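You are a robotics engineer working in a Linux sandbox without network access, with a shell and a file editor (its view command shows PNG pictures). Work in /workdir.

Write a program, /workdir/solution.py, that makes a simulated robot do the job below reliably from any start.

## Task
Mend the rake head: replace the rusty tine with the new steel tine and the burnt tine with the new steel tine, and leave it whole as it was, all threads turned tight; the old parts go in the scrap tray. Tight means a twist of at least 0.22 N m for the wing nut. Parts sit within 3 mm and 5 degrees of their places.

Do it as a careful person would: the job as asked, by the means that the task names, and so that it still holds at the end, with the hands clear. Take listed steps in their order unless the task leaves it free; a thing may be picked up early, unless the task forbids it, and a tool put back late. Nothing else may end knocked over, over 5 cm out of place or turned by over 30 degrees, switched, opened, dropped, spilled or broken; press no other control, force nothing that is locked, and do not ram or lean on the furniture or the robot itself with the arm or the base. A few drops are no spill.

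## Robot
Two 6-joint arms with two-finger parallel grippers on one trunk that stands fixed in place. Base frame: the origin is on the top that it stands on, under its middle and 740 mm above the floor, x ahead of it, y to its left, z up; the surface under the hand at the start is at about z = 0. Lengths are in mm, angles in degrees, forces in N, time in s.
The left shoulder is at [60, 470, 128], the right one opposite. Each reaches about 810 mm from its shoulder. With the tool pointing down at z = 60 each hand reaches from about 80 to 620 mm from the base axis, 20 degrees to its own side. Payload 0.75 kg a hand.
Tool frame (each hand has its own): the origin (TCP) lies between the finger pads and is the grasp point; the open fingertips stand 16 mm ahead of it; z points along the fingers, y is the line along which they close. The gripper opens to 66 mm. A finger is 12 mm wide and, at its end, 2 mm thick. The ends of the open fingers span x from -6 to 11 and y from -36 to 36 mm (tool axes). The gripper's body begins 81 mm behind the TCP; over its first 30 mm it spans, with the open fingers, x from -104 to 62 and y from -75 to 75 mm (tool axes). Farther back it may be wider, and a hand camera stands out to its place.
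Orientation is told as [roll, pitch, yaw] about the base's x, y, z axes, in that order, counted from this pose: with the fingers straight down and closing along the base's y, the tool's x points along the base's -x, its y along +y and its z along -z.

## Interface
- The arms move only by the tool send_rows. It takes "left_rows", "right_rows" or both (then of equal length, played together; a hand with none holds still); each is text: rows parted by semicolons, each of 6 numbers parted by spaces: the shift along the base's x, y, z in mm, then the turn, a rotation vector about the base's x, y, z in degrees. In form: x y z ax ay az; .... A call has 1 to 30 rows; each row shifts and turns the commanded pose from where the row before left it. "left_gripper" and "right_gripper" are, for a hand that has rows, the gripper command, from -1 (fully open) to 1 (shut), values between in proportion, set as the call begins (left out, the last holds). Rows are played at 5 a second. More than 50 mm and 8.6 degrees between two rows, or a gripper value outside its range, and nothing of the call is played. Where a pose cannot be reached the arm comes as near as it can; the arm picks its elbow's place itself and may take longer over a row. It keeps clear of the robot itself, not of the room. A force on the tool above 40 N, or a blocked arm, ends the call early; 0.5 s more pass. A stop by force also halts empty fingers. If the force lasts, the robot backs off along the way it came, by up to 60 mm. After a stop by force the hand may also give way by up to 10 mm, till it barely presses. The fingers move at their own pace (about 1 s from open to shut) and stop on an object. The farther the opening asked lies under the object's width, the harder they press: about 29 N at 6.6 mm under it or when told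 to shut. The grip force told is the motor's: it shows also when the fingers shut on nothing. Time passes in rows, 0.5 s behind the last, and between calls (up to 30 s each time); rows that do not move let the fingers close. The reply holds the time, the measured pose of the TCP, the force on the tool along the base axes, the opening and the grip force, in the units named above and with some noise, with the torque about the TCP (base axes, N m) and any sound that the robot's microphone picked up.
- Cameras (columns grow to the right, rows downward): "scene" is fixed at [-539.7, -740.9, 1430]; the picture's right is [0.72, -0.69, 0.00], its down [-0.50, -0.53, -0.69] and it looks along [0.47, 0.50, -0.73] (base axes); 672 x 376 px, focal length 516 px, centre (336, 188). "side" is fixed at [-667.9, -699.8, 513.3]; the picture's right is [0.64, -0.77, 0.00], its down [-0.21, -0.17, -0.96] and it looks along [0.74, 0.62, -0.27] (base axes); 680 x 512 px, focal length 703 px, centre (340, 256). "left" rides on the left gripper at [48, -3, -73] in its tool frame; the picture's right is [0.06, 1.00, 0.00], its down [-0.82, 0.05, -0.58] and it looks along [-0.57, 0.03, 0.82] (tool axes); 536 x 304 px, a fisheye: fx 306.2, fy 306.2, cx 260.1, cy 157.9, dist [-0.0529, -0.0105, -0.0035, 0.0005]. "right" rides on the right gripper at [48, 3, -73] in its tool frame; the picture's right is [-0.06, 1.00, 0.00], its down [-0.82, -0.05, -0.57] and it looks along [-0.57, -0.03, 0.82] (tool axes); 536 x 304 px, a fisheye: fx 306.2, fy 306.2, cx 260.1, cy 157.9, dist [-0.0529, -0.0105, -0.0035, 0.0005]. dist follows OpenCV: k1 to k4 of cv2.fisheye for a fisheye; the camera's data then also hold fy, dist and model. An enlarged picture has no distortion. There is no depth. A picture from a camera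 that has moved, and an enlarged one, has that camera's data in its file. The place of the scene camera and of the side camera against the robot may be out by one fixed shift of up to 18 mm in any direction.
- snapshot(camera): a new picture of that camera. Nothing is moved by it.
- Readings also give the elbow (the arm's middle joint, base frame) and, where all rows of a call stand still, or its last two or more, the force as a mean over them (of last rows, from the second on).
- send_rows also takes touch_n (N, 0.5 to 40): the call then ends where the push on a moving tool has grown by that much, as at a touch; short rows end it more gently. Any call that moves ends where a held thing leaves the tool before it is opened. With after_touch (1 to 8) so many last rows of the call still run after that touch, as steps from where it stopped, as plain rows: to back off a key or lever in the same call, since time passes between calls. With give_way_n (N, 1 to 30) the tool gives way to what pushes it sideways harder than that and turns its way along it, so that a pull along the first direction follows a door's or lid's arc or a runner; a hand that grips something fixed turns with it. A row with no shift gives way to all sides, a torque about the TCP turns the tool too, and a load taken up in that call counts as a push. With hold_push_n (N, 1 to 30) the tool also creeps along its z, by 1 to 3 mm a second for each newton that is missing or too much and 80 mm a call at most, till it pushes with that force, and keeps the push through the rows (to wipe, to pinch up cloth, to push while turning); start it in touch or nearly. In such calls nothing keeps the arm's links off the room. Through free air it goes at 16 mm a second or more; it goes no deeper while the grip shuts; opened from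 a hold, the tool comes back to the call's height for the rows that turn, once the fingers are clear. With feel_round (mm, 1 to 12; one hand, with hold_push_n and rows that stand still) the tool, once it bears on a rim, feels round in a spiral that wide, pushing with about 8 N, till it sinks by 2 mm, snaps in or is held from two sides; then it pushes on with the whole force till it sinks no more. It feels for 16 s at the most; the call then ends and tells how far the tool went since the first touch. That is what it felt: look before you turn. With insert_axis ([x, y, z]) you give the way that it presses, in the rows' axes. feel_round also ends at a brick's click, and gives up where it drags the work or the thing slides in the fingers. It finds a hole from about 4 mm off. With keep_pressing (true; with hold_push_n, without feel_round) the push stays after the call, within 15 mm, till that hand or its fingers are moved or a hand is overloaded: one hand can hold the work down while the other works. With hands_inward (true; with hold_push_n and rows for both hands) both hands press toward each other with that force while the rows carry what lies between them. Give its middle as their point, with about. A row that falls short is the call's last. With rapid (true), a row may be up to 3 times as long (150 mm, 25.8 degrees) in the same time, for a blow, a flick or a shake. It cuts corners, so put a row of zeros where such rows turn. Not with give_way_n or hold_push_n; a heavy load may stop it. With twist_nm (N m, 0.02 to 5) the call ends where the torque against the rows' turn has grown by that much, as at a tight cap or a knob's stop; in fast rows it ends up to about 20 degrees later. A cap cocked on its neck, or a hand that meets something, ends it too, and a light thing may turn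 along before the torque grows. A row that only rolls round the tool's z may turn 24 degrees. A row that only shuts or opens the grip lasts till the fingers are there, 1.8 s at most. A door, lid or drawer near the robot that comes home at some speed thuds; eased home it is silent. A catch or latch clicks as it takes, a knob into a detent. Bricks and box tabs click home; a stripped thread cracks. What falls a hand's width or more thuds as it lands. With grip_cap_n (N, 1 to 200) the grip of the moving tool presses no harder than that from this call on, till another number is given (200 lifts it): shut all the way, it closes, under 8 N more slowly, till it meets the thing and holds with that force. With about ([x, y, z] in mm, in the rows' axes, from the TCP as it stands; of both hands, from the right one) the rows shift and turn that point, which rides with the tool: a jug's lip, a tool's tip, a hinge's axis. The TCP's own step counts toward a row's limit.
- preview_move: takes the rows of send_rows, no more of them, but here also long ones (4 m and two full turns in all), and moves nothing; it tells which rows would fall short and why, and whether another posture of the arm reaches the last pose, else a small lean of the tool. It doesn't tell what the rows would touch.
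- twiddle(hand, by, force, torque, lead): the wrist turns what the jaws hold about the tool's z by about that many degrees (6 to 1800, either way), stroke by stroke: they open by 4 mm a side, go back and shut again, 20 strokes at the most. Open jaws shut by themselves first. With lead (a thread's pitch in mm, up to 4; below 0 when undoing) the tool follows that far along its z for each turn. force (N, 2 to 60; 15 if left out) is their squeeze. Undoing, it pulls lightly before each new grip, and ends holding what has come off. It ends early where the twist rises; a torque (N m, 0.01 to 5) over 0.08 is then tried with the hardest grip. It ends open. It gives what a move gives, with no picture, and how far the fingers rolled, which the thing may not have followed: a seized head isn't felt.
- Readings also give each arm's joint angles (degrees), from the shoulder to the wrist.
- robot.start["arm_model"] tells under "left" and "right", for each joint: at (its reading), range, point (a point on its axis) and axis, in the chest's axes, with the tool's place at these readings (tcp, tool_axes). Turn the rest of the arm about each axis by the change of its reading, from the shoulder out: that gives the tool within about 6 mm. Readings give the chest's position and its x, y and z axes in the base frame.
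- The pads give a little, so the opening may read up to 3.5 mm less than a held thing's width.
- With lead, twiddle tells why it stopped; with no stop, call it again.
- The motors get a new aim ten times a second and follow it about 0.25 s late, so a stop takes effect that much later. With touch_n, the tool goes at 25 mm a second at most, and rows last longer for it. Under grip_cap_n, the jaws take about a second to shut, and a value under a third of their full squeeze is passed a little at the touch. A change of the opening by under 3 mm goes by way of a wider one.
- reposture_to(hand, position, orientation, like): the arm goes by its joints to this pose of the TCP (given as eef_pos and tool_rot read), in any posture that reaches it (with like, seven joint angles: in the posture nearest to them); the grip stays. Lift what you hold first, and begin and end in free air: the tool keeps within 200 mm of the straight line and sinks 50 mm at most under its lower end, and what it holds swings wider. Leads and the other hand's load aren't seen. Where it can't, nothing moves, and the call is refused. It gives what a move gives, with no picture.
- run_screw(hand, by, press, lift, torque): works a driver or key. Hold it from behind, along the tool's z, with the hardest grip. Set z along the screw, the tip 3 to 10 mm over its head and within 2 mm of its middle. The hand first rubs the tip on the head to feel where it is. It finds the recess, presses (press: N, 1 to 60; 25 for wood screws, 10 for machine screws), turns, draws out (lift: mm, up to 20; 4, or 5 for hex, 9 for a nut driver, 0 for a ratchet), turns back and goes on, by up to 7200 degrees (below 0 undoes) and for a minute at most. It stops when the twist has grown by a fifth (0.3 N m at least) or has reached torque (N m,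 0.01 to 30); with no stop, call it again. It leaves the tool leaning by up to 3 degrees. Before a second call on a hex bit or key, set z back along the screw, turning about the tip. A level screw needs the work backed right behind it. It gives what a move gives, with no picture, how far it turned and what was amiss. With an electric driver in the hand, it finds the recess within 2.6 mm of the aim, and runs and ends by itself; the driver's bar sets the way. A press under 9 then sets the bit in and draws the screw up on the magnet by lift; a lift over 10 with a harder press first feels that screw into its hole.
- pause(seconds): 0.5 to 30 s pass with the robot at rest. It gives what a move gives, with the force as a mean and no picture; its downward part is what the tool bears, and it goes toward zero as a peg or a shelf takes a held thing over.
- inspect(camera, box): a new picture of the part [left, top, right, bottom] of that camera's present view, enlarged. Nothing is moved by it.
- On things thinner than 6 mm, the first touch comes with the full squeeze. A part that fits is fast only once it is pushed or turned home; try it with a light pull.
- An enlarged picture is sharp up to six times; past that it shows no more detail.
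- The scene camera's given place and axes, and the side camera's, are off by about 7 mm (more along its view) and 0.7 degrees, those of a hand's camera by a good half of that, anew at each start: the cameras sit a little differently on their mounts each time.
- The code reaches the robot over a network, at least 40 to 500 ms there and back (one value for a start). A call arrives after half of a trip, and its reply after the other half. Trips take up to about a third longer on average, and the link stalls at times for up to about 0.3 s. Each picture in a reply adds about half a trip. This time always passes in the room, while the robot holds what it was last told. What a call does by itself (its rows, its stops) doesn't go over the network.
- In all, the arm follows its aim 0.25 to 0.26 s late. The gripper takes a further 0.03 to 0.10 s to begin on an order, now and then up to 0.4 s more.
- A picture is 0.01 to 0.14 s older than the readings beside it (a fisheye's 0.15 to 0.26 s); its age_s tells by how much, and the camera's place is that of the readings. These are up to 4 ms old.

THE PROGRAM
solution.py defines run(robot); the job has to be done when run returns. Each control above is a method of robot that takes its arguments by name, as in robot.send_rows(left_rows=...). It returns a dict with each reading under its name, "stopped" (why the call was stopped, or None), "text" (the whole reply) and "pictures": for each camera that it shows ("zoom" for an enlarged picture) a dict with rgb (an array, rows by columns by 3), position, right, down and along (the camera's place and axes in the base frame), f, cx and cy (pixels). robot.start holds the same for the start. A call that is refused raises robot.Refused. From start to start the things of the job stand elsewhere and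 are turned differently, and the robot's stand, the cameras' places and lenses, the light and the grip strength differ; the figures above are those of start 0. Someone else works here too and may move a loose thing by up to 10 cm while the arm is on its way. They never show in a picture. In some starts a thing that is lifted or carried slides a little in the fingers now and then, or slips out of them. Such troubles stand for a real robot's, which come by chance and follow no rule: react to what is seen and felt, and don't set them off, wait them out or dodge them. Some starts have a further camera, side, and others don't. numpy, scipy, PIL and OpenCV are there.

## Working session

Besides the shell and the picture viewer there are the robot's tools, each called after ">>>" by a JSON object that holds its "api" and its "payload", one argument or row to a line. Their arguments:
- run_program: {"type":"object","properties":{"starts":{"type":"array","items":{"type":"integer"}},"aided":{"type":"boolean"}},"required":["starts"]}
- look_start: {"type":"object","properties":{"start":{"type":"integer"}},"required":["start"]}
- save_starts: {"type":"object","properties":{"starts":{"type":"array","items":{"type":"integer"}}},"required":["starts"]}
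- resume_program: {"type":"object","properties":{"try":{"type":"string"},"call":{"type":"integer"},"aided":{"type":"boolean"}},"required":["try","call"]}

Start 0 reads:
clock: 0.0
left_eef_pos: [287.6, 206.8, 298.2]
left_tool_rot: [0.8, 0.8, -0.2]
left_force: [0.0, 0.2, 0.5]
left_wrist_torque: [-0.01, 0.04, -0.02]
left_gripper_width: 66.0
left_grasp_force: 0.1
left_joint angles: [49.1, 0.1, 0.0, 76.4, 0.1, 104.6, 48.9]
left_elbow: [99.0, 425.0, 427.8]
right_eef_pos: [275.7, -83.2, 296.5]
right_tool_rot: [-1.1, 0.6, 0.4]
right_force: [-0.5, -0.2, -0.7]
right_wrist_torque: [0.02, 0.0, 0.03]
right_gripper_width: 66.0
right_grasp_force: 0.0
right_joint angles: [60.8, 22.4, 0.0, 45.3, 0.1, 113.5, 60.4]
right_elbow: [142.8, -322.0, 383.0]
chest position: [-0.0, 0.2, 128.1]
chest axes: [[1.0, 0.0, 0.0], [0.0, 1.0, 0.0], [0.0, 0.0, 1.0]]
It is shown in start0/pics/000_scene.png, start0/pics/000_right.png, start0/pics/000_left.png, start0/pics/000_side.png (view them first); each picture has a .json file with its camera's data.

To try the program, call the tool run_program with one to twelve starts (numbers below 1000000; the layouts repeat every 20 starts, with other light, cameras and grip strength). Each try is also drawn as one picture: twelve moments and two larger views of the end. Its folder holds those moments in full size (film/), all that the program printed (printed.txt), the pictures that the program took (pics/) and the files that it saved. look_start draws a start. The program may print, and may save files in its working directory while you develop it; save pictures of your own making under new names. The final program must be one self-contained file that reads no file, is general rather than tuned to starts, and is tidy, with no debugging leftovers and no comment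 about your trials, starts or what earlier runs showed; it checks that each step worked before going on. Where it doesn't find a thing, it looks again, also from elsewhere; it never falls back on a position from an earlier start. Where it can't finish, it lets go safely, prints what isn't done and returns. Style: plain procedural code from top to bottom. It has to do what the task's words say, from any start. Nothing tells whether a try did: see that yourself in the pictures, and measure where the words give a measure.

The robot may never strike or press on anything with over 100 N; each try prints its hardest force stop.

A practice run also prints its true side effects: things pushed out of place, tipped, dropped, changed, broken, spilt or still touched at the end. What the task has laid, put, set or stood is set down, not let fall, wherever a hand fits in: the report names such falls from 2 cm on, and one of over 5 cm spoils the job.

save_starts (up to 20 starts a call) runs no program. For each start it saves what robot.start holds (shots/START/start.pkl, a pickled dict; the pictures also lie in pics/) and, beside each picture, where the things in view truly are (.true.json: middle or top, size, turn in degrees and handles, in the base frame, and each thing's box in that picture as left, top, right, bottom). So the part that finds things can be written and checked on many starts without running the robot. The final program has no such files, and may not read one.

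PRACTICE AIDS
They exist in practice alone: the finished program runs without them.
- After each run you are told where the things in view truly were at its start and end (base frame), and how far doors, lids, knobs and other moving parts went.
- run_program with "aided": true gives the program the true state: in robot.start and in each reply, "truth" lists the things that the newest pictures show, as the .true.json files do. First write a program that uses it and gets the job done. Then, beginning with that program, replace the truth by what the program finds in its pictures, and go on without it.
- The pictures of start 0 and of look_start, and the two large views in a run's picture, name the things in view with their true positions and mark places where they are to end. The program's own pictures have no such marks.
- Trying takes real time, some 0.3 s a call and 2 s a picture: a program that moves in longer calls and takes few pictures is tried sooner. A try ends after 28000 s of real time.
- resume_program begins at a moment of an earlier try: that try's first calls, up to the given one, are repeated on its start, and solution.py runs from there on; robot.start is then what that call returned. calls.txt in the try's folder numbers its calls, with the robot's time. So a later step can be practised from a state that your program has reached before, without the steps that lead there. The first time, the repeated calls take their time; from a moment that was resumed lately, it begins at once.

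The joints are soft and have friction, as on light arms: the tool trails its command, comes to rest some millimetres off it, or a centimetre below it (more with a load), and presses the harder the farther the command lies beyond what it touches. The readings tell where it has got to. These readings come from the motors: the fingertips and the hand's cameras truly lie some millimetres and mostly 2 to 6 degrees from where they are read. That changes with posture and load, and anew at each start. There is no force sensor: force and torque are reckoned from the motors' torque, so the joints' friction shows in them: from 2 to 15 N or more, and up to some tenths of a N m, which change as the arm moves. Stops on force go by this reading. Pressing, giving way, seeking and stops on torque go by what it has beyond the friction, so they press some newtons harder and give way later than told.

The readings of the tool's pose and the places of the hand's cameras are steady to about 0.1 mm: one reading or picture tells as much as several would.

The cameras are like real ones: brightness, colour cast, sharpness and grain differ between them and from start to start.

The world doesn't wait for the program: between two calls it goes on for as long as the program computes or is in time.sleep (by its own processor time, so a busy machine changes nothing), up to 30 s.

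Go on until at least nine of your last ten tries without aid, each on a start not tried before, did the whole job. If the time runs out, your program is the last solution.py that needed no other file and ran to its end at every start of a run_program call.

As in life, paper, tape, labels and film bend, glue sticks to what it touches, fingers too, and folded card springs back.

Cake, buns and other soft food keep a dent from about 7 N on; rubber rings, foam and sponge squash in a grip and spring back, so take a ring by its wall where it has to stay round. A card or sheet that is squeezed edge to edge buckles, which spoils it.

```bash
cd /workdir && ls -laR . | head -50 && nproc && free -g && python3 -c "import sys,numpy,scipy,cv2,PIL;print(sys.version,numpy.__version__,scipy.__version__,cv2.__version__,PIL.__version__)"; cat start0/pics/*.json
```

```text
.:
total 16
drwxr-xr-x  4 agent agent 4096 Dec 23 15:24 .
drwxr-xr-x 22 root  root  4096 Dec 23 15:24 ..
drwxr-xr-x  2 agent agent 4096 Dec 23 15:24 pics
drwxr-xr-x  3 agent agent 4096 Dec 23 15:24 start0

./pics:
total 8
drwxr-xr-x 2 agent agent 4096 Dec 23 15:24 .
drwxr-xr-x 4 agent agent 4096 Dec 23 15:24 ..

./start0:
total 12
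drwxr-xr-x 3 agent agent 4096 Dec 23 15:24 .
drwxr-xr-x 4 agent agent 4096 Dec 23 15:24 ..
drwxr-xr-x 2 agent agent 4096 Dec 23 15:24 pics

./start0/pics:
total 1396
drwxr-xr-x 2 agent agent   4096 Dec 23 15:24 .
drwxr-xr-x 3 agent agent   4096 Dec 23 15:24 ..
-rw-r--r-- 1 agent agent    273 Jan  1  1970 000_left.json
-rw-r--r-- 1 agent agent 258864 Jan  1  1970 000_left.png
-rw-r--r-- 1 agent agent    273 Jan  1  1970 000_right.json
-rw-r--r-- 1 agent agent 249165 Jan  1  1970 000_right.png
-rw-r--r-- 1 agent agent    198 Jan  1  1970 000_scene.json
-rw-r--r-- 1 agent agent 400394 Jan  1  1970 000_scene.png
-rw-r--r-- 1 agent agent    197 Jan  1  1970 000_side.json
-rw-r--r-- 1 agent agent 490393 Jan  1  1970 000_side.png
2
               total        used        free      shared  buff/cache   available
Mem:               3           0           3           0           0           3
Swap:              0           0           0
3.13.15 (main, Aug  5 2026, 12:25:43) [GCC 15.3.0] 2.3.5 1.16.1 4.12.0 12.3.0
{"position": [241.2, 203.1, 372.2], "right": [-0.0553, 0.9984, 0.0144], "down": [0.8241, 0.0375, 0.5652], "along": [0.5636, 0.0431, -0.8248], "f": 306.2, "cx": 260.1, "cy": 157.9, "fy": 306.2, "dist": [-0.0529, -0.0105, -0.0035, 0.0005], "model": "fisheye", "age_s": 0.181}{"position": [228.2, -78.2, 371.3], "right": [0.0547, 0.9983, -0.0184], "down": [0.8226, -0.0346, 0.5677], "along": [0.566, -0.0462, -0.823], "f": 306.2, "cx": 260.1, "cy": 157.9, "fy": 306.2, "dist": [-0.0529, -0.0105, -0.0035, 0.0005], "model": "fisheye", "age_s": 0.215}{"position": [-539.7, -740.9, 1430.0], "right": [0.7237, -0.6901, 0.0], "down": [-0.5009, -0.5253, -0.6879], "along": [0.4747, 0.4978, -0.7258], "f": 516.5, "cx": 336.0, "cy": 188.0, "age_s": 0.104}{"position": [-667.9, -699.8, 513.3],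 "right": [0.6402, -0.7682, 0.0], "down": [-0.2095, -0.1746, -0.9621], "along": [0.7391, 0.6159, -0.2727], "f": 703.4, "cx": 340.0, "cy": 256.0, "age_s": 0.065}
```

View /workdir/start0/pics/000_scene.png

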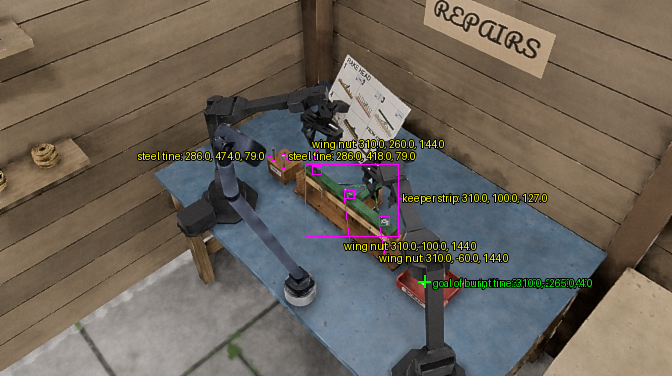

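View /workdir/start0/pics/000_right.png

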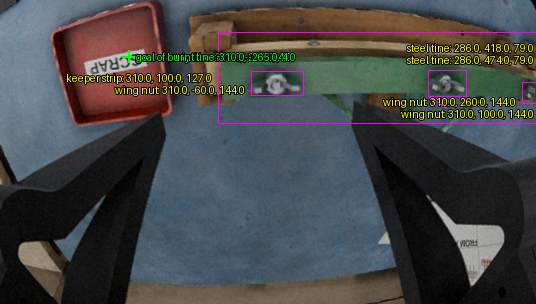

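View /workdir/start0/pics/000_left.png

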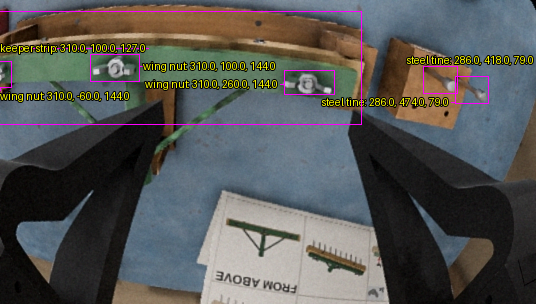

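View /workdir/start0/pics/000_side.png

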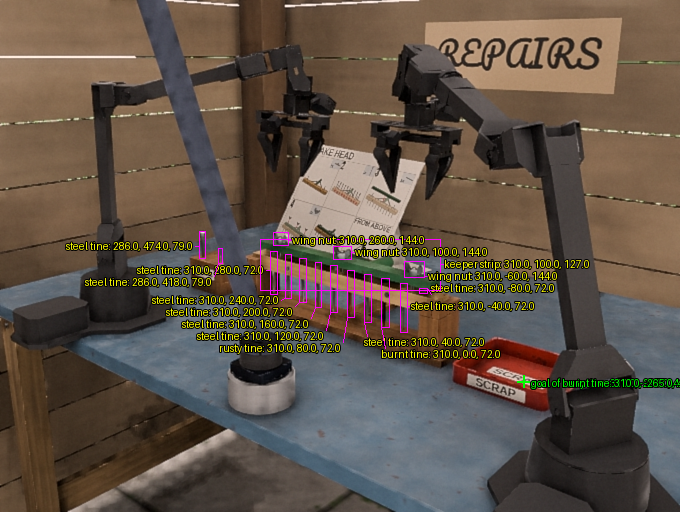

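>>> {"api": "save_starts", "payload": {
  "starts": [0,1,2,3,4,5,6,7,8,9,10,11,12,13,14,15,16,17,18,19]
}}

```text
shots/0: start.pkl, pics/000_scene.true.json, pics/000_right.true.json, pics/000_left.true.json, pics/000_side.true.json
shots/1: start.pkl, pics/000_scene.true.json, pics/000_right.true.json, pics/000_left.true.json, pics/000_side.true.json
shots/2: start.pkl, pics/000_scene.true.json, pics/000_right.true.json, pics/000_left.true.json, pics/000_side.true.json
shots/3: start.pkl, pics/000_scene.true.json, pics/000_right.true.json, pics/000_left.true.json, pics/000_side.true.json
shots/4: start.pkl, pics/000_scene.true.json, pics/000_right.true.json, pics/000_left.true.json, pics/000_side.true.json
shots/5: start.pkl, pics/000_scene.true.json, pics/000_right.true.json, pics/000_left.true.json, pics/000_side.true.json
shots/6: start.pkl, pics/000_scene.true.json, pics/000_right.true.json, pics/000_left.true.json, pics/000_side.true.json
shots/7: start.pkl, pics/000_scene.true.json, pics/000_right.true.json, pics/000_left.true.json, pics/000_side.true.json
shots/8: start.pkl, pics/000_scene.true.json, pics/000_right.true.json, pics/000_left.true.json, pics/000_side.true.json
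shots/9: start.pkl, pics/000_scene.true.json, pics/000_right.true.json, pics/000_left.true.json, pics/000_side.true.json
shots/10: start.pkl, pics/000_scene.true.json, pics/000_right.true.json, pics/000_left.true.json, pics/000_side.true.json
shots/11: start.pkl, pics/000_scene.true.json, pics/000_right.true.json, pics/000_left.true.json, pics/000_side.true.json
shots/12: start.pkl, pics/000_scene.true.json, pics/000_right.true.json, pics/000_left.true.json, pics/000_side.true.json
shots/13: start.pkl, pics/000_scene.true.json, pics/000_right.true.json, pics/000_left.true.json, pics/000_side.true.json
shots/14: start.pkl, pics/000_scene.true.json, pics/000_right.true.json, pics/000_left.true.json, pics/000_side.true.json
shots/15: start.pkl, pics/000_scene.true.json, pics/000_right.true.json, pics/000_left.true.json, pics/000_side.true.json
shots/16: start.pkl, pics/000_scene.true.json, pics/000_right.true.json, pics/000_left.true.json, pics/000_side.true.json
shots/17: start.pkl, pics/000_scene.true.json, pics/000_right.true.json, pics/000_left.true.json, pics/000_side.true.json
shots/18: start.pkl, pics/000_scene.true.json, pics/000_right.true.json, pics/000_left.true.json, pics/000_side.true.json
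shots/19: start.pkl, pics/000_scene.true.json, pics/000_right.true.json, pics/000_left.true.json, pics/000_side.true.json
```

```bash
cd /workdir && ls shots/0 shots/0/pics && cat shots/0/pics/000_side.true.json && python3 -c "
import pickle
s=pickle.load(open('shots/0/start.pkl','rb'))
for k,v in s.items():
    if k=='pictures':
        for c,p in v.items(): print(c,{a:(b if a!='rgb' else b.shape) for a,b in p.items()})
    else: print(k,':',v)
"
```

```text
shots/0:
pics
start.pkl

shots/0/pics:
000_left.json
000_left.png
000_left.true.json
000_right.json
000_right.png
000_right.true.json
000_scene.json
000_scene.png
000_scene.true.json
000_side.json
000_side.png
000_side.true.json
{"time_s": 0.0, "things": [{"name": "steel tine", "centre": [310.0, 280.0, 72.0], "size": [13.0, 13.0, 97.0], "yaw": -90.0, "tilt": 0, "foot_top_z": [23.0, 120.0], "box": [270, 251, 277, 294]}, {"name": "steel tine", "centre": [310.0, 240.0, 72.0], "size": [13.0, 13.0, 97.0], "yaw": -90.0, "tilt": 0, "foot_top_z": [23.0, 120.0], "box": [285, 254, 291, 298]}, {"name": "steel tine", "centre": [310.0, 200.0, 72.0], "size": [13.0, 13.0, 97.0], "yaw": -90.0, "tilt": 0, "foot_top_z": [23.0, 120.0], "box": [299, 258, 306, 302]}, {"name": "steel tine", "centre": [310.0, 160.0, 72.0], "size": [13.0, 13.0, 97.0], "yaw": -90.0, "tilt": 0, "foot_top_z": [23.0, 120.0], "box": [315, 262, 321, 307]}, {"name": "steel tine", "centre": [310.0, 120.0, 72.0], "size": [13.0, 13.0, 97.0], "yaw": -90.0, "tilt": 0, "foot_top_z": [23.0, 120.0], "box": [330, 265, 337, 312]}, {"name": "steel tine", "centre": [286.0, 474.0, 79.0], "size": [13.0, 13.0, 97.0], "yaw": -90.0, "tilt": 1, "foot_top_z": [30.0, 127.0], "box": [199, 231, 205, 258]}, {"name": "steel tine", "centre": [310.0, 40.0, 72.0], "size": [13.0, 13.0, 97.0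], "yaw": -90.0, "tilt": 0, "foot_top_z": [23.0, 120.0], "box": [364, 274, 371, 322]}, {"name": "steel tine", "centre": [286.0, 418.0, 79.0], "size": [13.0, 13.0, 97.0], "yaw": -90.0, "tilt": 1, "foot_top_z": [30.0, 127.0], "box": [218, 248, 222, 263]}, {"name": "steel tine", "centre": [310.0, -40.0, 72.0], "size": [13.0, 13.0, 97.0], "yaw": -90.0, "tilt": 0, "foot_top_z": [23.0, 120.0], "box": [400, 283, 407, 332]}, {"name": "steel tine", "centre": [310.0, -80.0, 72.0], "size": [13.0, 13.0, 97.0], "yaw": -90.0, "tilt": 0, "foot_top_z": [23.0, 120.0], "box": [419, 288, 427, 293]}, {"name": "keeper strip", "centre": [310.0, 100.0, 127.0], "size": [410.0, 30.0, 14.0], "yaw": -90.0, "tilt": 0, "foot_top_z": [120.0, 134.0], "box": [260, 239, 440, 290]}, {"name": "wing nut", "centre": [310.0, 260.0, 144.0], "size": [40.0, 17.0, 21.0], "yaw": -90.0, "tilt": 0, "foot_top_z": [134.0, 155.0], "box": [273, 232, 288, 245]}, {"name": "wing nut", "centre": [310.0, 100.0, 144.0], "size": [40.0, 17.0, 21.0], "yaw": -90.0, "tilt": 0, "foot_top_z": [134.0, 155.0], "box": [333, 246, 351, 259]}, {"name": "wing nut", "centre": [310.0, -60.0, 144.0], "size": [40.0, 17.0, 21.0], "yaw": -90.0, "tilt": 0, "foot_top_z": [134.0, 155.0], "box": [404, 261, 424, 277]}, {"name": "rusty tine", "centre": [310.0, 80.0, 72.0], "size": [13.0, 13.0, 97.0], "yaw": -90.0, "tilt": 0, "foot_top_z": [23.0, 120.0], "box": [347, 270, 354, 317]}, {"name": "burnt tine", "centre": [310.0, 0.0, 72.0], "size": [13.0, 13.0, 97.0], "yaw": -90.0, "tilt": 0, "foot_top_z": [23.0, 120.0], "box": [381, 278, 389, 327]}]}stopped : None
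text : clock: 0.0
left_eef_pos: [287.6, 206.8, 298.2]
left_tool_rot: [0.8, 0.8, -0.2]
left_force: [0.0, 0.2, 0.5]
left_wrist_torque: [-0.01, 0.04, -0.02]
left_gripper_width: 66.0
left_grasp_force: 0.1
left_joint angles: [49.1, 0.1, 0.0, 76.4, 0.1, 104.6, 48.9]
left_elbow: [99.0, 425.0, 427.8]
right_eef_pos: [275.7, -83.2, 296.5]
right_tool_rot: [-1.1, 0.6, 0.4]
right_force: [-0.5, -0.2, -0.7]
right_wrist_torque: [0.02, 0.0, 0.03]
right_gripper_width: 66.0
right_grasp_force: 0.0
right_joint angles: [60.8, 22.4, 0.0, 45.3, 0.1, 113.5, 60.4]
right_elbow: [142.8, -322.0, 383.0]
chest position: [-0.0, 0.2, 128.1]
chest axes: [[1.0, 0.0, 0.0], [0.0, 1.0, 0.0], [0.0, 0.0, 1.0]]
clock : 0.0
left_eef_pos : [287.6, 206.8, 298.2]
left_tool_rot : [0.8, 0.8, -0.2]
left_force : [0.0, 0.2, 0.5]
left_wrist_torque : [-0.01, 0.04, -0.02]
left_gripper_width : 66.0
left_grasp_force : 0.1
left_joint angles : [49.1, 0.1, 0.0, 76.4, 0.1, 104.6, 48.9]
left_elbow : [99.0, 425.0, 427.8]
right_eef_pos : [275.7, -83.2, 296.5]
right_tool_rot : [-1.1, 0.6, 0.4]
right_force : [-0.5, -0.2, -0.7]
right_wrist_torque : [0.02, 0.0, 0.03]
right_gripper_width : 66.0
right_grasp_force : 0.0
right_joint angles : [60.8, 22.4, 0.0, 45.3, 0.1, 113.5, 60.4]
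right_elbow : [142.8, -322.0, 383.0]
chest position : [-0.0, 0.2, 128.1]
chest axes : [[1.0, 0.0, 0.0], [0.0, 1.0, 0.0], [0.0, 0.0, 1.0]]
scene {'position': array([-539.7, -740.9, 1430. ]), 'right': array([ 0.7237, -0.6901,  0.    ]), 'down': array([-0.5009, -0.5253, -0.6879]), 'along': array([ 0.4747,  0.4978, -0.7258]), 'f': 516.5, 'cx': 336.0, 'cy': 188.0, 'age_s': 0.104, 'rgb': (376, 672, 3)}
right {'position': array([228.2, -78.2, 371.3]), 'right': array([ 0.0547,  0.9983, -0.0184]), 'down': array([ 0.8226, -0.0346,  0.5677]), 'along': array([ 0.566 , -0.0462, -0.823 ]), 'f': 306.2, 'cx': 260.1, 'cy': 157.9, 'fy': 306.2, 'dist': array([-0.0529, -0.0105, -0.0035,  0.0005]), 'model': 'fisheye', 'age_s': 0.215, 'rgb': (304, 536, 3)}
left {'position': array([241.2, 203.1, 372.2]), 'right': array([-0.0553,  0.9984,  0.0144]), 'down': array([0.8241, 0.0375, 0.5652]), 'along': array([ 0.5636,  0.0431, -0.8248]), 'f': 306.2, 'cx': 260.1, 'cy': 157.9, 'fy': 306.2, 'dist': array([-0.0529, -0.0105, -0.0035,  0.0005]), 'model': 'fisheye', 'age_s': 0.181, 'rgb': (304, 536, 3)}
side {'position': array([-667.9, -699.8,  513.3]), 'right': array([ 0.6402, -0.7682,  0.    ]), 'down': array([-0.2095, -0.1746, -0.9621]), 'along': array([ 0.7391,  0.6159, -0.2727]), 'f': 703.4, 'cx': 340.0, 'cy': 256.0, 'age_s': 0.065, 'rgb': (512, 680, 3)}
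arm_model : {'left': {'at': [49.1, 0.08, 0.0, 76.43, 0.13, 104.6, 48.92], 'range': [[-175.0, 175.0], [-104.0, 70.0], [0.0, 0.0], [2.0, 178.0], [-175.0, 175.0], [-105.0, 126.0], [-175.0, 175.0]], 'point': [[60.0, 470.0, -48.0], [60.0, 470.0, 0.0], [60.0, 470.0, 0.0], [99.3, 424.7, 300.0], [226.6, 277.7, 346.6], [290.2, 204.2, 369.9], [288.7, 205.6, 265.2]], 'axis': [[0.0, 0.0, -1.0], [0.7559, 0.6547, 0.0], [0.0, 0.0, 0.0], [0.7559, 0.6547, 0.0], [-0.6367, 0.735, -0.2333], [0.7562, 0.6543, -0.0022], [0.0143, -0.0133, 0.9998]], 'slides': [False, False, False, False, False, False, False], 'tcp': [287.5, 206.8, 170.2], 'tool_axes': [[-0.9999, 0.0028, 0.0136], [0.003, 0.9999, 0.0132], [-0.0135, 0.0132, -0.9998]]}, 'right': {'at': [60.84, 22.43, 0.0, 45.34, 0.06, 113.49, 60.45], 'range': [[-175.0, 175.0], [-104.0, 70.0], [0.0, 0.0], [2.0, 178.0], [-175.0, 175.0], [-105.0, 126.0], [-175.0, 175.0]], 'point': [[60.0, -470.0, -48.0], [60.0, -470.0, 0.0], [60.0, -470.0, 0.0], [142.6, -322.0, 254.6], [232.8, -160.3, 330.3], [277.9, -79.5, 368.2], [276.7, -81.4, 263.4]], 'axis': [[0.0, 0.0, 1.0], [-0.8733, 0.4872, 0.0], [0.0, 0.0, 0.0], [-0.8733, 0.4872, 0.0], [0.451, 0.8083, 0.3784], [-0.8735, 0.4869, 0.0009], [-0.0115, -0.0187, -0.9998]], 'slides': [False, False, False, False, False, False, False], 'tcp': [275.7, -83.2, 168.5], 'tool_axes': [[-0.9999, -0.0064, 0.0108], [-0.0066, 0.9998, -0.0186], [-0.0107, -0.0187, -0.9998]]}}
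```

```bash
cd /workdir && python3 -c "
import json,glob,pickle
for i in range(20):
    seen={}
    for f in glob.glob(f'shots/{i}/pics/*.true.json'):
        d=json.load(open(f))
        L=d if isinstance(d,list) else d.get('things',d)
        for t in L:
            key=(t.get('name'),str(t.get('middle',t.get('top'))))
            seen[key]=t
    s=pickle.load(open(f'shots/{i}/start.pkl','rb'))
    print('==',i,list(s['pictures']),s['left_eef_pos'],s['right_eef_pos'],s['chest position'] if 'chest position' in s else '')
    for k,t in sorted(seen.items()):
        print('   ',{a:b for a,b in t.items() if a not in('box',)})
" | head -120
```

```text
== 0 ['scene', 'right', 'left', 'side'] [287.6, 206.8, 298.2] [275.7, -83.2, 296.5] [-0.0, 0.2, 128.1]
    {'name': 'burnt tine', 'centre': [310.0, 0.0, 72.0], 'size': [13.0, 13.0, 97.0], 'yaw': -90.0, 'tilt': 0, 'foot_top_z': [23.0, 120.0]}
    {'name': 'keeper strip', 'centre': [310.0, 100.0, 127.0], 'size': [410.0, 30.0, 14.0], 'yaw': -90.0, 'tilt': 0, 'foot_top_z': [120.0, 134.0]}
    {'name': 'rusty tine', 'centre': [310.0, 80.0, 72.0], 'size': [13.0, 13.0, 97.0], 'yaw': -90.0, 'tilt': 0, 'foot_top_z': [23.0, 120.0]}
    {'name': 'steel tine', 'centre': [310.0, -80.0, 72.0], 'size': [13.0, 13.0, 97.0], 'yaw': -90.0, 'tilt': 0, 'foot_top_z': [23.0, 120.0]}
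    {'name': 'wing nut', 'centre': [310.0, -60.0, 144.0], 'size': [40.0, 17.0, 21.0], 'yaw': -90.0, 'tilt': 0, 'foot_top_z': [134.0, 155.0]}
== 1 ['scene', 'right', 'left', 'side'] [287.5, 206.7, 298.0] [284.6, -48.8, 296.4] [-0.2, -0.1, 128.0]
    {'name': 'keeper strip', 'centre': [310.0, 100.0, 127.0], 'size': [410.0, 30.0, 14.0], 'yaw': -90.0, 'tilt': 0, 'foot_top_z': [120.0, 134.0]}
    {'name': 'leaflet', 'centre': [644.0, 365.0, 133.0], 'size': [420.0, 193.0, 265.0], 'yaw': -88.0, 'tilt': 0, 'foot_top_z': [0.0, 265.0]}
    {'name': 'rake beam', 'centre': [375.0, 100.0, 114.0], 'size': [440.0, 170.0, 68.0], 'yaw': -90.0, 'tilt': 0, 'foot_top_z': [80.0, 148.0]}
    {'name': 'rusty tine', 'centre': [310.0, 80.0, 72.0], 'size': [13.0, 13.0, 97.0], 'yaw': -90.0, 'tilt': 0, 'foot_top_z': [23.0, 120.0]}
    {'name': 'scrap tray', 'centre': [310.0, -265.0, 15.0], 'size': [160.0, 150.0, 30.0], 'yaw': -90.0, 'tilt': 0, 'foot_top_z': [0.0, 30.0]}
    {'name': 'scrap tray', 'top': [310.0, -265.0, 4.0], 'size': [148.0, 138.0], 'yaw': -90.0}
    {'name': 'steel tine', 'centre': [286.0, 418.0, 79.0], 'size': [13.0, 13.0, 97.0], 'yaw': -90.0, 'tilt': 1, 'foot_top_z': [30.0, 127.0]}
    {'name': 'wing nut', 'centre': [310.0, -60.0, 144.0], 'size': [40.0, 17.0, 21.0], 'yaw': -90.0, 'tilt': 0, 'foot_top_z': [134.0, 155.0]}
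== 2 ['scene', 'right', 'left', 'side'] [260.6, 125.4, 297.5] [277.6, -75.9, 296.2] [0.0, 0.0, 128.1]
    {'name': 'burnt tine', 'centre': [310.0, 0.0, 72.0], 'size': [13.0, 13.0, 97.0], 'yaw': -90.0, 'tilt': 0, 'foot_top_z': [23.0, 120.0]}
    {'name': 'keeper strip', 'centre': [310.0, 100.0, 127.0], 'size': [410.0, 30.0, 14.0], 'yaw': -90.0, 'tilt': 0, 'foot_top_z': [120.0, 134.0]}
    {'name': 'rusty tine', 'centre': [310.0, 80.0, 72.0], 'size': [13.0, 13.0, 97.0], 'yaw': -90.0, 'tilt': 0, 'foot_top_z': [23.0, 120.0]}
    {'name': 'steel tine', 'centre': [310.0, -80.0, 72.0], 'size': [13.0, 13.0, 97.0], 'yaw': -90.0, 'tilt': 0, 'foot_top_z': [23.0, 120.0]}
    {'name': 'wing nut', 'centre': [310.0, -60.0, 144.0], 'size': [40.0, 17.0, 21.0], 'yaw': -90.0, 'tilt': 0, 'foot_top_z': [134.0, 155.0]}
== 3 ['scene', 'right', 'left', 'side'] [296.1, 194.8, 298.0] [270.8, -99.0, 297.0] [0.0, -0.0, 128.0]
    {'name': 'burnt tine', 'centre': [310.0, 0.0, 72.0], 'size': [13.0, 13.0, 97.0], 'yaw': -90.0, 'tilt': 0, 'foot_top_z': [23.0, 120.0]}
    {'name': 'keeper strip', 'centre': [310.0, 100.0, 127.0], 'size': [410.0, 30.0, 14.0], 'yaw': -90.0, 'tilt': 0, 'foot_top_z': [120.0, 134.0]}
    {'name': 'rusty tine', 'centre': [310.0, 80.0, 72.0], 'size': [13.0, 13.0, 97.0], 'yaw': -90.0, 'tilt': 0, 'foot_top_z': [23.0, 120.0]}
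    {'name': 'steel tine', 'centre': [310.0, -80.0, 72.0], 'size': [13.0, 13.0, 97.0], 'yaw': -90.0, 'tilt': 0, 'foot_top_z': [23.0, 120.0]}
    {'name': 'wing nut', 'centre': [310.0, -60.0, 144.0], 'size': [40.0, 17.0, 21.0], 'yaw': -90.0, 'tilt': 0, 'foot_top_z': [134.0, 155.0]}
== 4 ['scene', 'right', 'left', 'side'] [281.1, 67.0, 296.3] [307.8, -174.8, 297.8] [-0.1, -0.1, 128.2]
    {'name': 'burnt tine', 'centre': [310.0, -100.0, 72.0], 'size': [13.0, 13.0, 97.0], 'yaw': -90.0, 'tilt': 0, 'foot_top_z': [23.0, 120.0]}
    {'name': 'keeper strip', 'centre': [310.0, 0.0, 127.0], 'size': [410.0, 30.0, 14.0], 'yaw': -90.0, 'tilt': 0, 'foot_top_z': [120.0, 134.0]}
    {'name': 'rake beam', 'centre': [375.0, 0.0, 114.0], 'size': [440.0, 170.0, 68.0], 'yaw': -90.0, 'tilt': 0, 'foot_top_z': [80.0, 148.0]}
    {'name': 'rusty tine', 'centre': [310.0, -20.0, 72.0], 'size': [13.0, 13.0, 97.0], 'yaw': -90.0, 'tilt': 0, 'foot_top_z': [23.0, 120.0]}
    {'name': 'scrap tray', 'top': [310.0, -365.0, 4.0], 'size': [148.0, 138.0], 'yaw': -90.0}
    {'name': 'steel tine', 'centre': [310.0, -180.0, 72.0], 'size': [13.0, 13.0, 97.0], 'yaw': -90.0, 'tilt': 0, 'foot_top_z': [23.0, 120.0]}
    {'name': 'wing nut', 'centre': [310.0, -160.0, 144.0], 'size': [40.0, 17.0, 21.0], 'yaw': -90.0, 'tilt': 0, 'foot_top_z': [134.0, 155.0]}
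== 5 ['scene', 'right', 'left', 'side'] [306.1, 179.2, 297.2] [396.3, -468.3, 289.3] [0.1, -0.1, 128.1]
    {'name': 'burnt tine', 'centre': [260.0, 0.0, 72.0], 'size': [13.0, 13.0, 97.0], 'yaw': -90.0, 'tilt': 0, 'foot_top_z': [23.0, 120.0]}
    {'name': 'keeper strip', 'centre': [260.0, 100.0, 127.0], 'size': [410.0, 30.0, 14.0], 'yaw': -90.0, 'tilt': 0, 'foot_top_z': [120.0, 134.0]}
    {'name': 'rusty tine', 'centre': [260.0, 80.0, 72.0], 'size': [13.0, 13.0, 97.0], 'yaw': -90.0, 'tilt': 0, 'foot_top_z': [23.0, 120.0]}
    {'name': 'steel tine', 'centre': [260.0, -80.0, 72.0], 'size': [13.0, 13.0, 97.0], 'yaw': -90.0, 'tilt': 0, 'foot_top_z': [23.0, 120.0]}
    {'name': 'wing nut', 'centre': [260.0, -60.0, 144.0], 'size': [40.0, 17.0, 21.0], 'yaw': -90.0, 'tilt': 0, 'foot_top_z': [134.0, 155.0]}
== 6 ['scene', 'right', 'left', 'side'] [276.3, 86.7, 296.8] [396.3, -472.1, 289.8] [-0.1, 0.1, 128.1]
    {'name': 'burnt tine', 'centre': [260.0, -50.0, 72.0], 'size': [13.0, 13.0, 97.0], 'yaw': -90.0, 'tilt': 0, 'foot_top_z': [23.0, 120.0]}
    {'name': 'keeper strip', 'centre': [260.0, 50.0, 127.0], 'size': [410.0, 30.0, 14.0], 'yaw': -90.0, 'tilt': 0, 'foot_top_z': [120.0, 134.0]}
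    {'name': 'rusty tine', 'centre': [260.0, 30.0, 72.0], 'size': [13.0, 13.0, 97.0], 'yaw': -90.0, 'tilt': 0, 'foot_top_z': [23.0, 120.0]}
    {'name': 'steel tine', 'centre': [260.0, -130.0, 72.0], 'size': [13.0, 13.0, 97.0], 'yaw': -90.0, 'tilt': 0, 'foot_top_z': [23.0, 120.0]}
    {'name': 'wing nut', 'centre': [260.0, -110.0, 144.0], 'size': [40.0, 17.0, 21.0], 'yaw': -90.0, 'tilt': 0, 'foot_top_z': [134.0, 155.0]}
== 7 ['scene', 'right', 'left', 'side'] [337.2, 299.2, 298.2] [283.1, -53.5, 296.1] [-0.2, -0.1, 128.1]
    {'name': 'burnt tine', 'centre': [310.0, 50.0, 72.0], 'size': [13.0, 13.0, 97.0], 'yaw': -90.0, 'tilt': 0, 'foot_top_z': [23.0, 120.0]}
    {'name': 'keeper strip', 'centre': [310.0, 150.0, 127.0], 'size': [410.0, 30.0, 14.0], 'yaw': -90.0, 'tilt': 0, 'foot_top_z': [120.0, 134.0]}
    {'name': 'rusty tine', 'centre': [310.0, 130.0, 72.0], 'size': [13.0, 13.0, 97.0], 'yaw': -90.0, 'tilt': 0, 'foot_top_z': [23.0, 120.0]}
    {'name': 'scrap tray', 'top': [310.0, -215.0, 4.0], 'size': [148.0, 138.0], 'yaw': -90.0}
    {'name': 'steel tine', 'centre': [310.0, 10.0, 72.0], 'size': [13.0, 13.0, 97.0], 'yaw': -90.0, 'tilt': 0, 'foot_top_z': [23.0, 120.0]}
    {'name': 'wing nut', 'centre': [310.0, -10.0, 144.0], 'size': [40.0, 17.0, 21.0], 'yaw': -90.0, 'tilt': 0, 'foot_top_z': [134.0, 155.0]}
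== 8 ['scene', 'right', 'left', 'side'] [257.1, 133.1, 297.5] [278.9, -71.1, 296.4] [-0.0, -0.0, 127.9]
    {'name': 'burnt tine', 'centre': [310.0, 0.0, 72.0], 'size': [13.0, 13.0, 97.0], 'yaw': -90.0, 'tilt': 0, 'foot_top_z': [23.0, 120.0]}
    {'name': 'keeper strip', 'centre': [310.0, 100.0, 127.0], 'size': [410.0, 30.0, 14.0], 'yaw': -90.0, 'tilt': 0, 'foot_top_z': [120.0, 134.0]}
    {'name': 'rusty tine', 'centre': [310.0, 80.0, 72.0], 'size': [13.0, 13.0, 97.0], 'yaw': -90.0, 'tilt': 0, 'foot_top_z': [23.0, 120.0]}
    {'name': 'scrap tray', 'top': [310.0, -265.0, 4.0], 'size': [148.0, 138.0], 'yaw': -90.0}
    {'name': 'steel tine', 'centre': [310.0, -40.0, 72.0], 'size': [13.0, 13.0, 97.0], 'yaw': -90.0, 'tilt': 0, 'foot_top_z': [23.0, 120.0]}
    {'name': 'wing nut', 'centre': [310.0, -60.0, 144.0], 'size': [40.0, 17.0, 21.0], 'yaw': -90.0, 'tilt': 0, 'foot_top_z': [134.0, 155.0]}
== 9 ['scene', 'right', 'left', 'side'] [292.6, 199.8, 297.5] [271.1, -98.3, 296.6] [0.1, 0.1, 127.9]
    {'name': 'burnt tine', 'centre': [310.0, 0.0, 72.0], 'size': [13.0, 13.0, 97.0], 'yaw': -90.0, 'tilt': 0, 'foot_top_z': [23.0, 120.0]}
    {'name': 'keeper strip', 'centre': [310.0, 100.0, 127.0], 'size': [410.0, 30.0, 14.0], 'yaw': -90.0, 'tilt': 0, 'foot_top_z': [120.0, 134.0]}
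    {'name': 'rake beam', 'centre': [375.0, 100.0, 114.0], 'size': [440.0, 170.0, 68.0], 'yaw': -90.0, 'tilt': 0, 'foot_top_z': [80.0, 148.0]}
    {'name': 'rusty tine', 'centre': [310.0, 80.0, 72.0], 'size': [13.0, 13.0, 97.0], 'yaw': -90.0, 'tilt': 0, 'foot_top_z': [23.0, 120.0]}
    {'name': 'scrap tray', 'top': [310.0, -265.0, 4.0], 'size': [148.0, 138.0], 'yaw': -90.0}
    {'name': 'steel tine', 'centre': [310.0, -80.0, 72.0], 'size': [13.0, 13.0, 97.0], 'yaw': -90.0, 'tilt': 0, 'foot_top_z': [23.0, 120.0]}
    {'name': 'wing nut', 'centre': [310.0, -60.0, 144.0], 'size': [40.0, 17.0, 21.0], 'yaw': -90.0, 'tilt': 0, 'foot_top_z': [134.0, 155.0]}
== 10 ['scene', 'right', 'left', 'side'] [312.0, 167.1, 297.2] [274.5, -88.9, 296.9] [0.0, 0.2, 127.9]
    {'name': 'burnt tine', 'centre': [310.0, 0.0, 72.0], 'size': [13.0, 13.0, 97.0], 'yaw': -90.0, 'tilt': 0, 'foot_top_z': [23.0, 120.0]}
    {'name': 'keeper strip', 'centre': [310.0, 100.0, 127.0], 'size': [410.0, 30.0, 14.0], 'yaw': -90.0, 'tilt': 0, 'foot_top_z': [120.0, 134.0]}
    {'name': 'rusty tine', 'centre': [310.0, 80.0, 72.0], 'size': [13.0, 13.0, 97.0], 'yaw': -90.0, 'tilt': 0, 'foot_top_z': [23.0, 120.0]}
    {'name': 'scrap tray', 'top': [310.0, -265.0, 4.0], 'size': [148.0, 138.0], 'yaw': -90.0}
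    {'name': 'steel tine', 'centre': [310.0, -40.0, 72.0], 'size': [13.0, 13.0, 97.0], 'yaw': -90.0, 'tilt': 0, 'foot_top_z': [23.0, 120.0]}
    {'name': 'wing nut', 'centre': [310.0, -60.0, 144.0], 'size': [40.0, 17.0, 21.0], 'yaw': -90.0, 'tilt': 0, 'foot_top_z': [134.0, 155.0]}
== 11 ['scene', 'right', 'left', 'side'] [283.7, 56.6, 296.1] [289.9, -202.8, 298.3] [0.1, -0.2, 128.0]
    {'name': 'burnt tine', 'centre': [260.0, -100.0, 72.0], 'size': [13.0, 13.0, 97.0], 'yaw': -90.0, 'tilt': 0, 'foot_top_z': [23.0, 120.0]}
    {'name': 'keeper strip', 'centre': [260.0, 0.0, 127.0], 'size': [410.0, 30.0, 14.0], 'yaw': -90.0, 'tilt': 0, 'foot_top_z': [120.0, 134.0]}
    {'name': 'rusty tine', 'centre': [260.0, -20.0, 72.0], 'size': [13.0, 13.0, 97.0], 'yaw': -90.0, 'tilt': 0, 'foot_top_z': [23.0, 120.0]}
    {'name': 'steel tine', 'centre': [260.0, -180.0, 72.0], 'size': [13.0, 13.0, 97.0], 'yaw': -90.0, 'tilt': 0, 'foot_top_z': [23.0, 120.0]}
    {'name': 'wing nut', 'centre': [260.0, -160.0, 144.0], 'size': [40.0, 17.0, 21.0], 'yaw': -90.0, 'tilt': 0, 'foot_top_z': [134.0, 155.0]}
== 12 ['scene', 'right', 'left', 'side'] [304.2, 181.2, 297.2] [274.5, -87.5, 296.5] [-0.2, -0.0, 128.0]
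    {'name': 'burnt tine', 'centre': [310.0, 0.0, 72.0], 'size': [13.0, 13.0, 97.0], 'yaw': -90.0, 'tilt': 0, 'foot_top_z': [23.0, 120.0]}
    {'name': 'keeper strip', 'centre': [310.0, 100.0, 127.0], 'size': [410.0, 30.0, 14.0], 'yaw': -90.0, 'tilt': 0, 'foot_top_z': [120.0, 134.0]}
    {'name': 'rusty tine', 'centre': [310.0, 80.0, 72.0], 'size': [13.0, 13.0, 97.0], 'yaw': -90.0, 'tilt': 0, 'foot_top_z': [23.0, 120.0]}
    {'name': 'scrap tray', 'top': [310.0, -265.0, 4.0], 'size': [148.0, 138.0], 'yaw': -90.0}
    {'name': 'steel tine', 'centre': [310.0, -40.0, 72.0], 'size': [13.0, 13.0, 97.0], 'yaw': -90.0, 'tilt': 0, 'foot_top_z': [23.0, 120.0]}
    {'name': 'wing nut', 'centre': [310.0, -60.0, 144.0], 'size': [40.0, 17.0, 21.0], 'yaw': -90.0, 'tilt': 0, 'foot_top_z': [134.0, 155.0]}
== 13 ['scene', 'right', 'left', 'side'] [306.0, 178.3, 297.5] [274.2, -88.5, 296.3] [-0.0, 0.2, 127.8]
    {'name': 'burnt tine', 'centre': [310.0, 0.0, 72.0], 'size': [13.0, 13.0, 97.0], 'yaw': -90.0, 'tilt': 0, 'foot_top_z': [23.0, 120.0]}
    {'name': 'keeper strip', 'centre': [310.0, 100.0, 127.0], 'size': [410.0, 30.0, 14.0], 'yaw': -90.0, 'tilt': 0, 'foot_top_z': [120.0, 134.0]}
    {'name': 'rusty tine', 'centre': [310.0, 80.0, 72.0], 'size': [13.0, 13.0, 97.0], 'yaw': -90.0, 'tilt': 0, 'foot_top_z': [23.0, 120.0]}
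    {'name': 'scrap tray', 'top': [310.0, -265.0, 4.0], 'size': [148.0, 138.0], 'yaw': -90.0}
    {'name': 'steel tine', 'centre': [310.0, -40.0, 72.0], 'size': [13.0, 13.0, 97.0], 'yaw': -90.0, 'tilt': 0, 'foot_top_z': [23.0, 120.0]}
    {'name': 'wing nut', 'centre': [310.0, -60.0, 144.0], 'size': [40.0, 17.0, 21.0], 'yaw': -90.0, 'tilt': 0, 'foot_top_z': [134.0, 155.0]}
== 14 ['scene', 'right', 'left', 'side'] [399.0, 420.7, 297.7] [396.4, -469.0, 290.5] [0.1, 0.1, 127.8]
    {'name': 'burnt tine', 'centre': [260.0, 50.0, 72.0], 'size': [13.0, 13.0, 97.0], 'yaw': -90.0, 'tilt': 0, 'foot_top_z': [23.0, 120.0]}
    {'name': 'keeper strip', 'centre': [260.0, 150.0, 127.0], 'size': [410.0, 30.0, 14.0], 'yaw': -90.0, 'tilt': 0, 'foot_top_z': [120.0, 134.0]}
    {'name': 'rusty tine', 'centre': [260.0, 130.0, 72.0], 'size': [13.0, 13.0, 97.0], 'yaw': -90.0, 'tilt': 0, 'foot_top_z': [23.0, 120.0]}
    {'name': 'steel tine', 'centre': [260.0, -30.0, 72.0], 'size': [13.0, 13.0, 97.0], 'yaw': -90.0, 'tilt': 0, 'foot_top_z': [23.0, 120.0]}
    {'name': 'wing nut', 'centre': [260.0, -10.0, 144.0], 'size': [40.0, 17.0, 21.0], 'yaw': -90.0, 'tilt': 0, 'foot_top_z': [134.0, 155.0]}
== 15 ['scene', 'right', 'left', 'side'] [310.6, 170.1, 297.1] [281.7, -60.2, 296.0] [-0.3, -0.0, 128.1]
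    {'name': 'keeper strip', 'centre': [310.0, 100.0, 127.0], 'size': [410.0, 30.0, 14.0], 'yaw': -90.0, 'tilt': 0, 'foot_top_z': [120.0, 134.0]}
    {'name': 'rake beam', 'centre': [375.0, 100.0, 114.0], 'size': [440.0, 170.0, 68.0], 'yaw': -90.0, 'tilt': 0, 'foot_top_z': [80.0, 148.0]}
    {'name': 'scrap tray', 'centre': [310.0, -265.0, 15.0], 'size': [160.0, 150.0, 30.0], 'yaw': -90.0, 'tilt': 0, 'foot_top_z': [0.0, 30.0]}
    {'name': 'scrap tray', 'top': [310.0, -265.0, 4.0], 'size': [148.0, 138.0], 'yaw': -90.0}
    {'name': 'steel tine', 'centre': [286.0, 418.0, 79.0], 'size': [13.0, 13.0, 97.0], 'yaw': -90.0, 'tilt': 1, 'foot_top_z': [30.0, 127.0]}
    {'name': 'wing nut', 'centre': [310.0, -60.0, 144.0], 'size': [40.0, 17.0, 21.0], 'yaw': -90.0, 'tilt': 0, 'foot_top_z': [134.0, 155.0]}
== 16 ['scene', 'right', 'left', 'side'] [305.6, 179.5, 297.9] [277.8, -76.8, 296.3] [-0.0, 0.1, 127.8]
    {'name': 'burnt tine', 'centre': [310.0, 0.0, 72.0], 'size': [13.0, 13.0, 97.0], 'yaw': -90.0, 'tilt': 0, 'foot_top_z': [23.0, 120.0]}
    {'name': 'keeper strip', 'centre': [310.0, 100.0, 127.0], 'size': [410.0, 30.0, 14.0], 'yaw': -90.0, 'tilt': 0, 'foot_top_z': [120.0, 134.0]}
    {'name': 'rake beam', 'centre': [375.0, 100.0, 114.0], 'size': [440.0, 170.0, 68.0], 'yaw': -90.0, 'tilt': 0, 'foot_top_z': [80.0, 148.0]}
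    {'name': 'rusty tine', 'centre': [310.0, 80.0, 72.0], 'size': [13.0, 13.0, 97.0], 'yaw': -90.0, 'tilt': 0, 'foot_top_z': [23.0, 120.0]}
    {'name': 'scrap tray', 'top': [310.0, -265.0, 4.0], 'size': [148.0, 138.0], 'yaw': -90.0}
    {'name': 'steel tine', 'centre': [310.0, -80.0, 72.0], 'size': [13.0, 13.0, 97.0], 'yaw': -90.0, 'tilt': 0, 'foot_top_z': [23.0, 120.0]}
    {'name': 'wing nut', 'centre': [310.0, -60.0, 144.0], 'size': [40.0, 17.0, 21.0], 'yaw': -90.0, 'tilt': 0, 'foot_top_z': [134.0, 155.0]}
== 17 ['scene', 'right', 'left', 'side'] [289.1, 205.0, 297.9] [396.2, -469.3, 289.8] [-0.0, 0.1, 128.0]
    {'name': 'burnt tine', 'centre': [260.0, 0.0, 72.0], 'size': [13.0, 13.0, 97.0], 'yaw': -90.0, 'tilt': 0, 'foot_top_z': [23.0, 120.0]}
    {'name': 'keeper strip', 'centre': [260.0, 100.0, 127.0], 'size': [410.0, 30.0, 14.0], 'yaw': -90.0, 'tilt': 0, 'foot_top_z': [120.0, 134.0]}Exception ignored on flushing sys.stdout:
BrokenPipeError: [Errno 32] Broken pipe
```

```bash
cd /workdir && cat > summ.py <<'E'
import json,glob,pickle,sys
for i in map(int,sys.argv[1:]):
    seen={}
    for f in glob.glob(f'shots/{i}/pics/*.true.json'):
        for t in json.load(open(f))['things']:
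            c=t.get('centre',t.get('top'))
            seen.setdefault(t['name'],set()).add(tuple(int(x) for x in c)+(t['yaw'],))
    s=pickle.load(open(f'shots/{i}/start.pkl','rb'))
    k=sorted(seen['keeper strip'])[0]
    rel=lambda n:[(p[0]-k[0],p[1]-k[1]) for p in sorted(seen.get(n,[]))]
    print(i,len(s['pictures']),k,'rus',rel('rusty tine'),'bur',rel('burnt tine'),'new',[(p[0]-k[0],p[1]-k[1]) for p in sorted(seen['steel tine']) if p[2]>75],'nut',rel('wing nut'),'tray',rel('scrap tray')[:1],'leaf',rel('leaflet'),[n for n in seen if n not in('rusty tine','burnt tine','steel tine','wing nut','scrap tray','leaflet','keeper strip','rake beam')], s['arm_model']['left']['point'][1],[round(x) for x in s['chest position']])
E
python3 summ.py $(seq 0 19)
python3 -c "
from PIL import Image
W=Image.new('RGB',(4*504,5*282))
for i in range(20):
    W.paste(Image.open(f'shots/{i}/pics/000_scene.png').resize((504,282)),((i%4)*504,(i//4)*282))
W.save('pics/scenes.png')"
```

```text
0 4 (310, 100, 127, -90.0) rus [(0, -20)] bur [(0, -100)] new [(-24, 318), (-24, 374)] nut [(0, -160), (0, 0), (0, 160)] tray [] leaf [] [] [60.0, 470.0, 0.0] [0, 0, 128]
1 4 (310, 100, 127, -90.0) rus [(0, -20)] bur [] new [(-24, 318), (-24, 374)] nut [(0, -160), (0, 0), (0, 160)] tray [(0, -365)] leaf [(334, 265)] [] [60.0, 470.0, 0.0] [0, 0, 128]
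2 4 (310, 100, 127, -90.0) rus [(0, -20)] bur [(0, -100)] new [(-24, 318), (-24, 374)] nut [(0, -160), (0, 0), (0, 160)] tray [] leaf [] [] [60.0, 470.0, 0.0] [0, 0, 128]
3 4 (310, 100, 127, -90.0) rus [(0, -20)] bur [(0, -100)] new [(-24, 318), (-24, 374)] nut [(0, -160), (0, 0), (0, 160)] tray [] leaf [] [] [60.0, 470.0, 0.0] [0, 0, 128]
4 4 (310, 0, 127, -90.0) rus [(0, -20)] bur [(0, -100)] new [(-24, 318), (-24, 374)] nut [(0, -160), (0, 0), (0, 160)] tray [(0, -365)] leaf [] [] [60.0, 470.0, 0.0] [0, 0, 128]
5 4 (260, 100, 127, -90.0) rus [(0, -20)] bur [(0, -100)] new [(-24, 318), (-24, 374)] nut [(0, -160), (0, 0), (0, 160)] tray [] leaf [] [] [60.0, 470.0, 0.0] [0, 0, 128]
6 4 (260, 50, 127, -90.0) rus [(0, -20)] bur [(0, -100)] new [(-24, 318), (-24, 374)] nut [(0, -160), (0, 0), (0, 160)] tray [] leaf [] [] [60.0, 470.0, 0.0] [0, 0, 128]
7 4 (310, 150, 127, -90.0) rus [(0, -20)] bur [(0, -100)] new [(-24, 318), (-24, 374)] nut [(0, -160), (0, 0), (0, 160)] tray [(0, -365)] leaf [] [] [60.0, 470.0, 0.0] [0, 0, 128]
8 4 (310, 100, 127, -90.0) rus [(0, -20)] bur [(0, -100)] new [(-24, 318), (-24, 374)] nut [(0, -160), (0, 0), (0, 160)] tray [(0, -365)] leaf [] [] [60.0, 470.0, 0.0] [0, 0, 128]
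9 4 (310, 100, 127, -90.0) rus [(0, -20)] bur [(0, -100)] new [(-24, 318), (-24, 374)] nut [(0, -160), (0, 0), (0, 160)] tray [(0, -365)] leaf [] [] [60.0, 470.0, 0.0] [0, 0, 128]
10 4 (310, 100, 127, -90.0) rus [(0, -20)] bur [(0, -100)] new [(-24, 318), (-24, 374)] nut [(0, -160), (0, 0), (0, 160)] tray [(0, -365)] leaf [] [] [60.0, 470.0, 0.0] [0, 0, 128]
11 4 (260, 0, 127, -90.0) rus [(0, -20)] bur [(0, -100)] new [(-24, 318), (-24, 374)] nut [(0, -160), (0, 0), (0, 160)] tray [] leaf [] [] [60.0, 470.0, 0.0] [0, 0, 128]
12 4 (310, 100, 127, -90.0) rus [(0, -20)] bur [(0, -100)] new [(-24, 318), (-24, 374)] nut [(0, -160), (0, 0), (0, 160)] tray [(0, -365)] leaf [] [] [60.0, 470.0, 0.0] [0, 0, 128]
13 4 (310, 100, 127, -90.0) rus [(0, -20)] bur [(0, -100)] new [(-24, 318), (-24, 374)] nut [(0, -160), (0, 0), (0, 160)] tray [(0, -365)] leaf [] [] [60.0, 470.0, 0.0] [0, 0, 128]
14 4 (260, 150, 127, -90.0) rus [(0, -20)] bur [(0, -100)] new [(-24, 318), (-24, 374)] nut [(0, -160), (0, 0), (0, 160)] tray [] leaf [] [] [60.0, 470.0, 0.0] [0, 0, 128]
15 4 (310, 100, 127, -90.0) rus [] bur [] new [(-24, 318), (-24, 374)] nut [(0, -160), (0, 0), (0, 160)] tray [(0, -365)] leaf [] [] [60.0, 470.0, 0.0] [0, 0, 128]
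16 4 (310, 100, 127, -90.0) rus [(0, -20)] bur [(0, -100)] new [(-24, 318), (-24, 374)] nut [(0, -160), (0, 0), (0, 160)] tray [(0, -365)] leaf [] [] [60.0, 470.0, 0.0] [0, 0, 128]
17 4 (260, 100, 127, -90.0) rus [(0, -20)] bur [(0, -100)] new [(-24, 318), (-24, 374)] nut [(0, -160), (0, 0), (0, 160)] tray [(0, -365)] leaf [] [] [60.0, 470.0, 0.0] [0, 0, 128]
18 4 (260, 100, 127, -90.0) rus [] bur [] new [(-24, 318), (-24, 374)] nut [(0, -160), (0, 0), (0, 160)] tray [(0, -365)] leaf [(321, 337)] [] [60.0, 470.0, 0.0] [0, 0, 128]
19 4 (260, 50, 127, -90.0) rus [(0, -20)] bur [(0, -100)] new [(-24, 318), (-24, 374)] nut [(0, -160), (0, 0), (0, 160)] tray [(0, -365)] leaf [] [] [60.0, 470.0, 0.0] [0, 0, 128]
```

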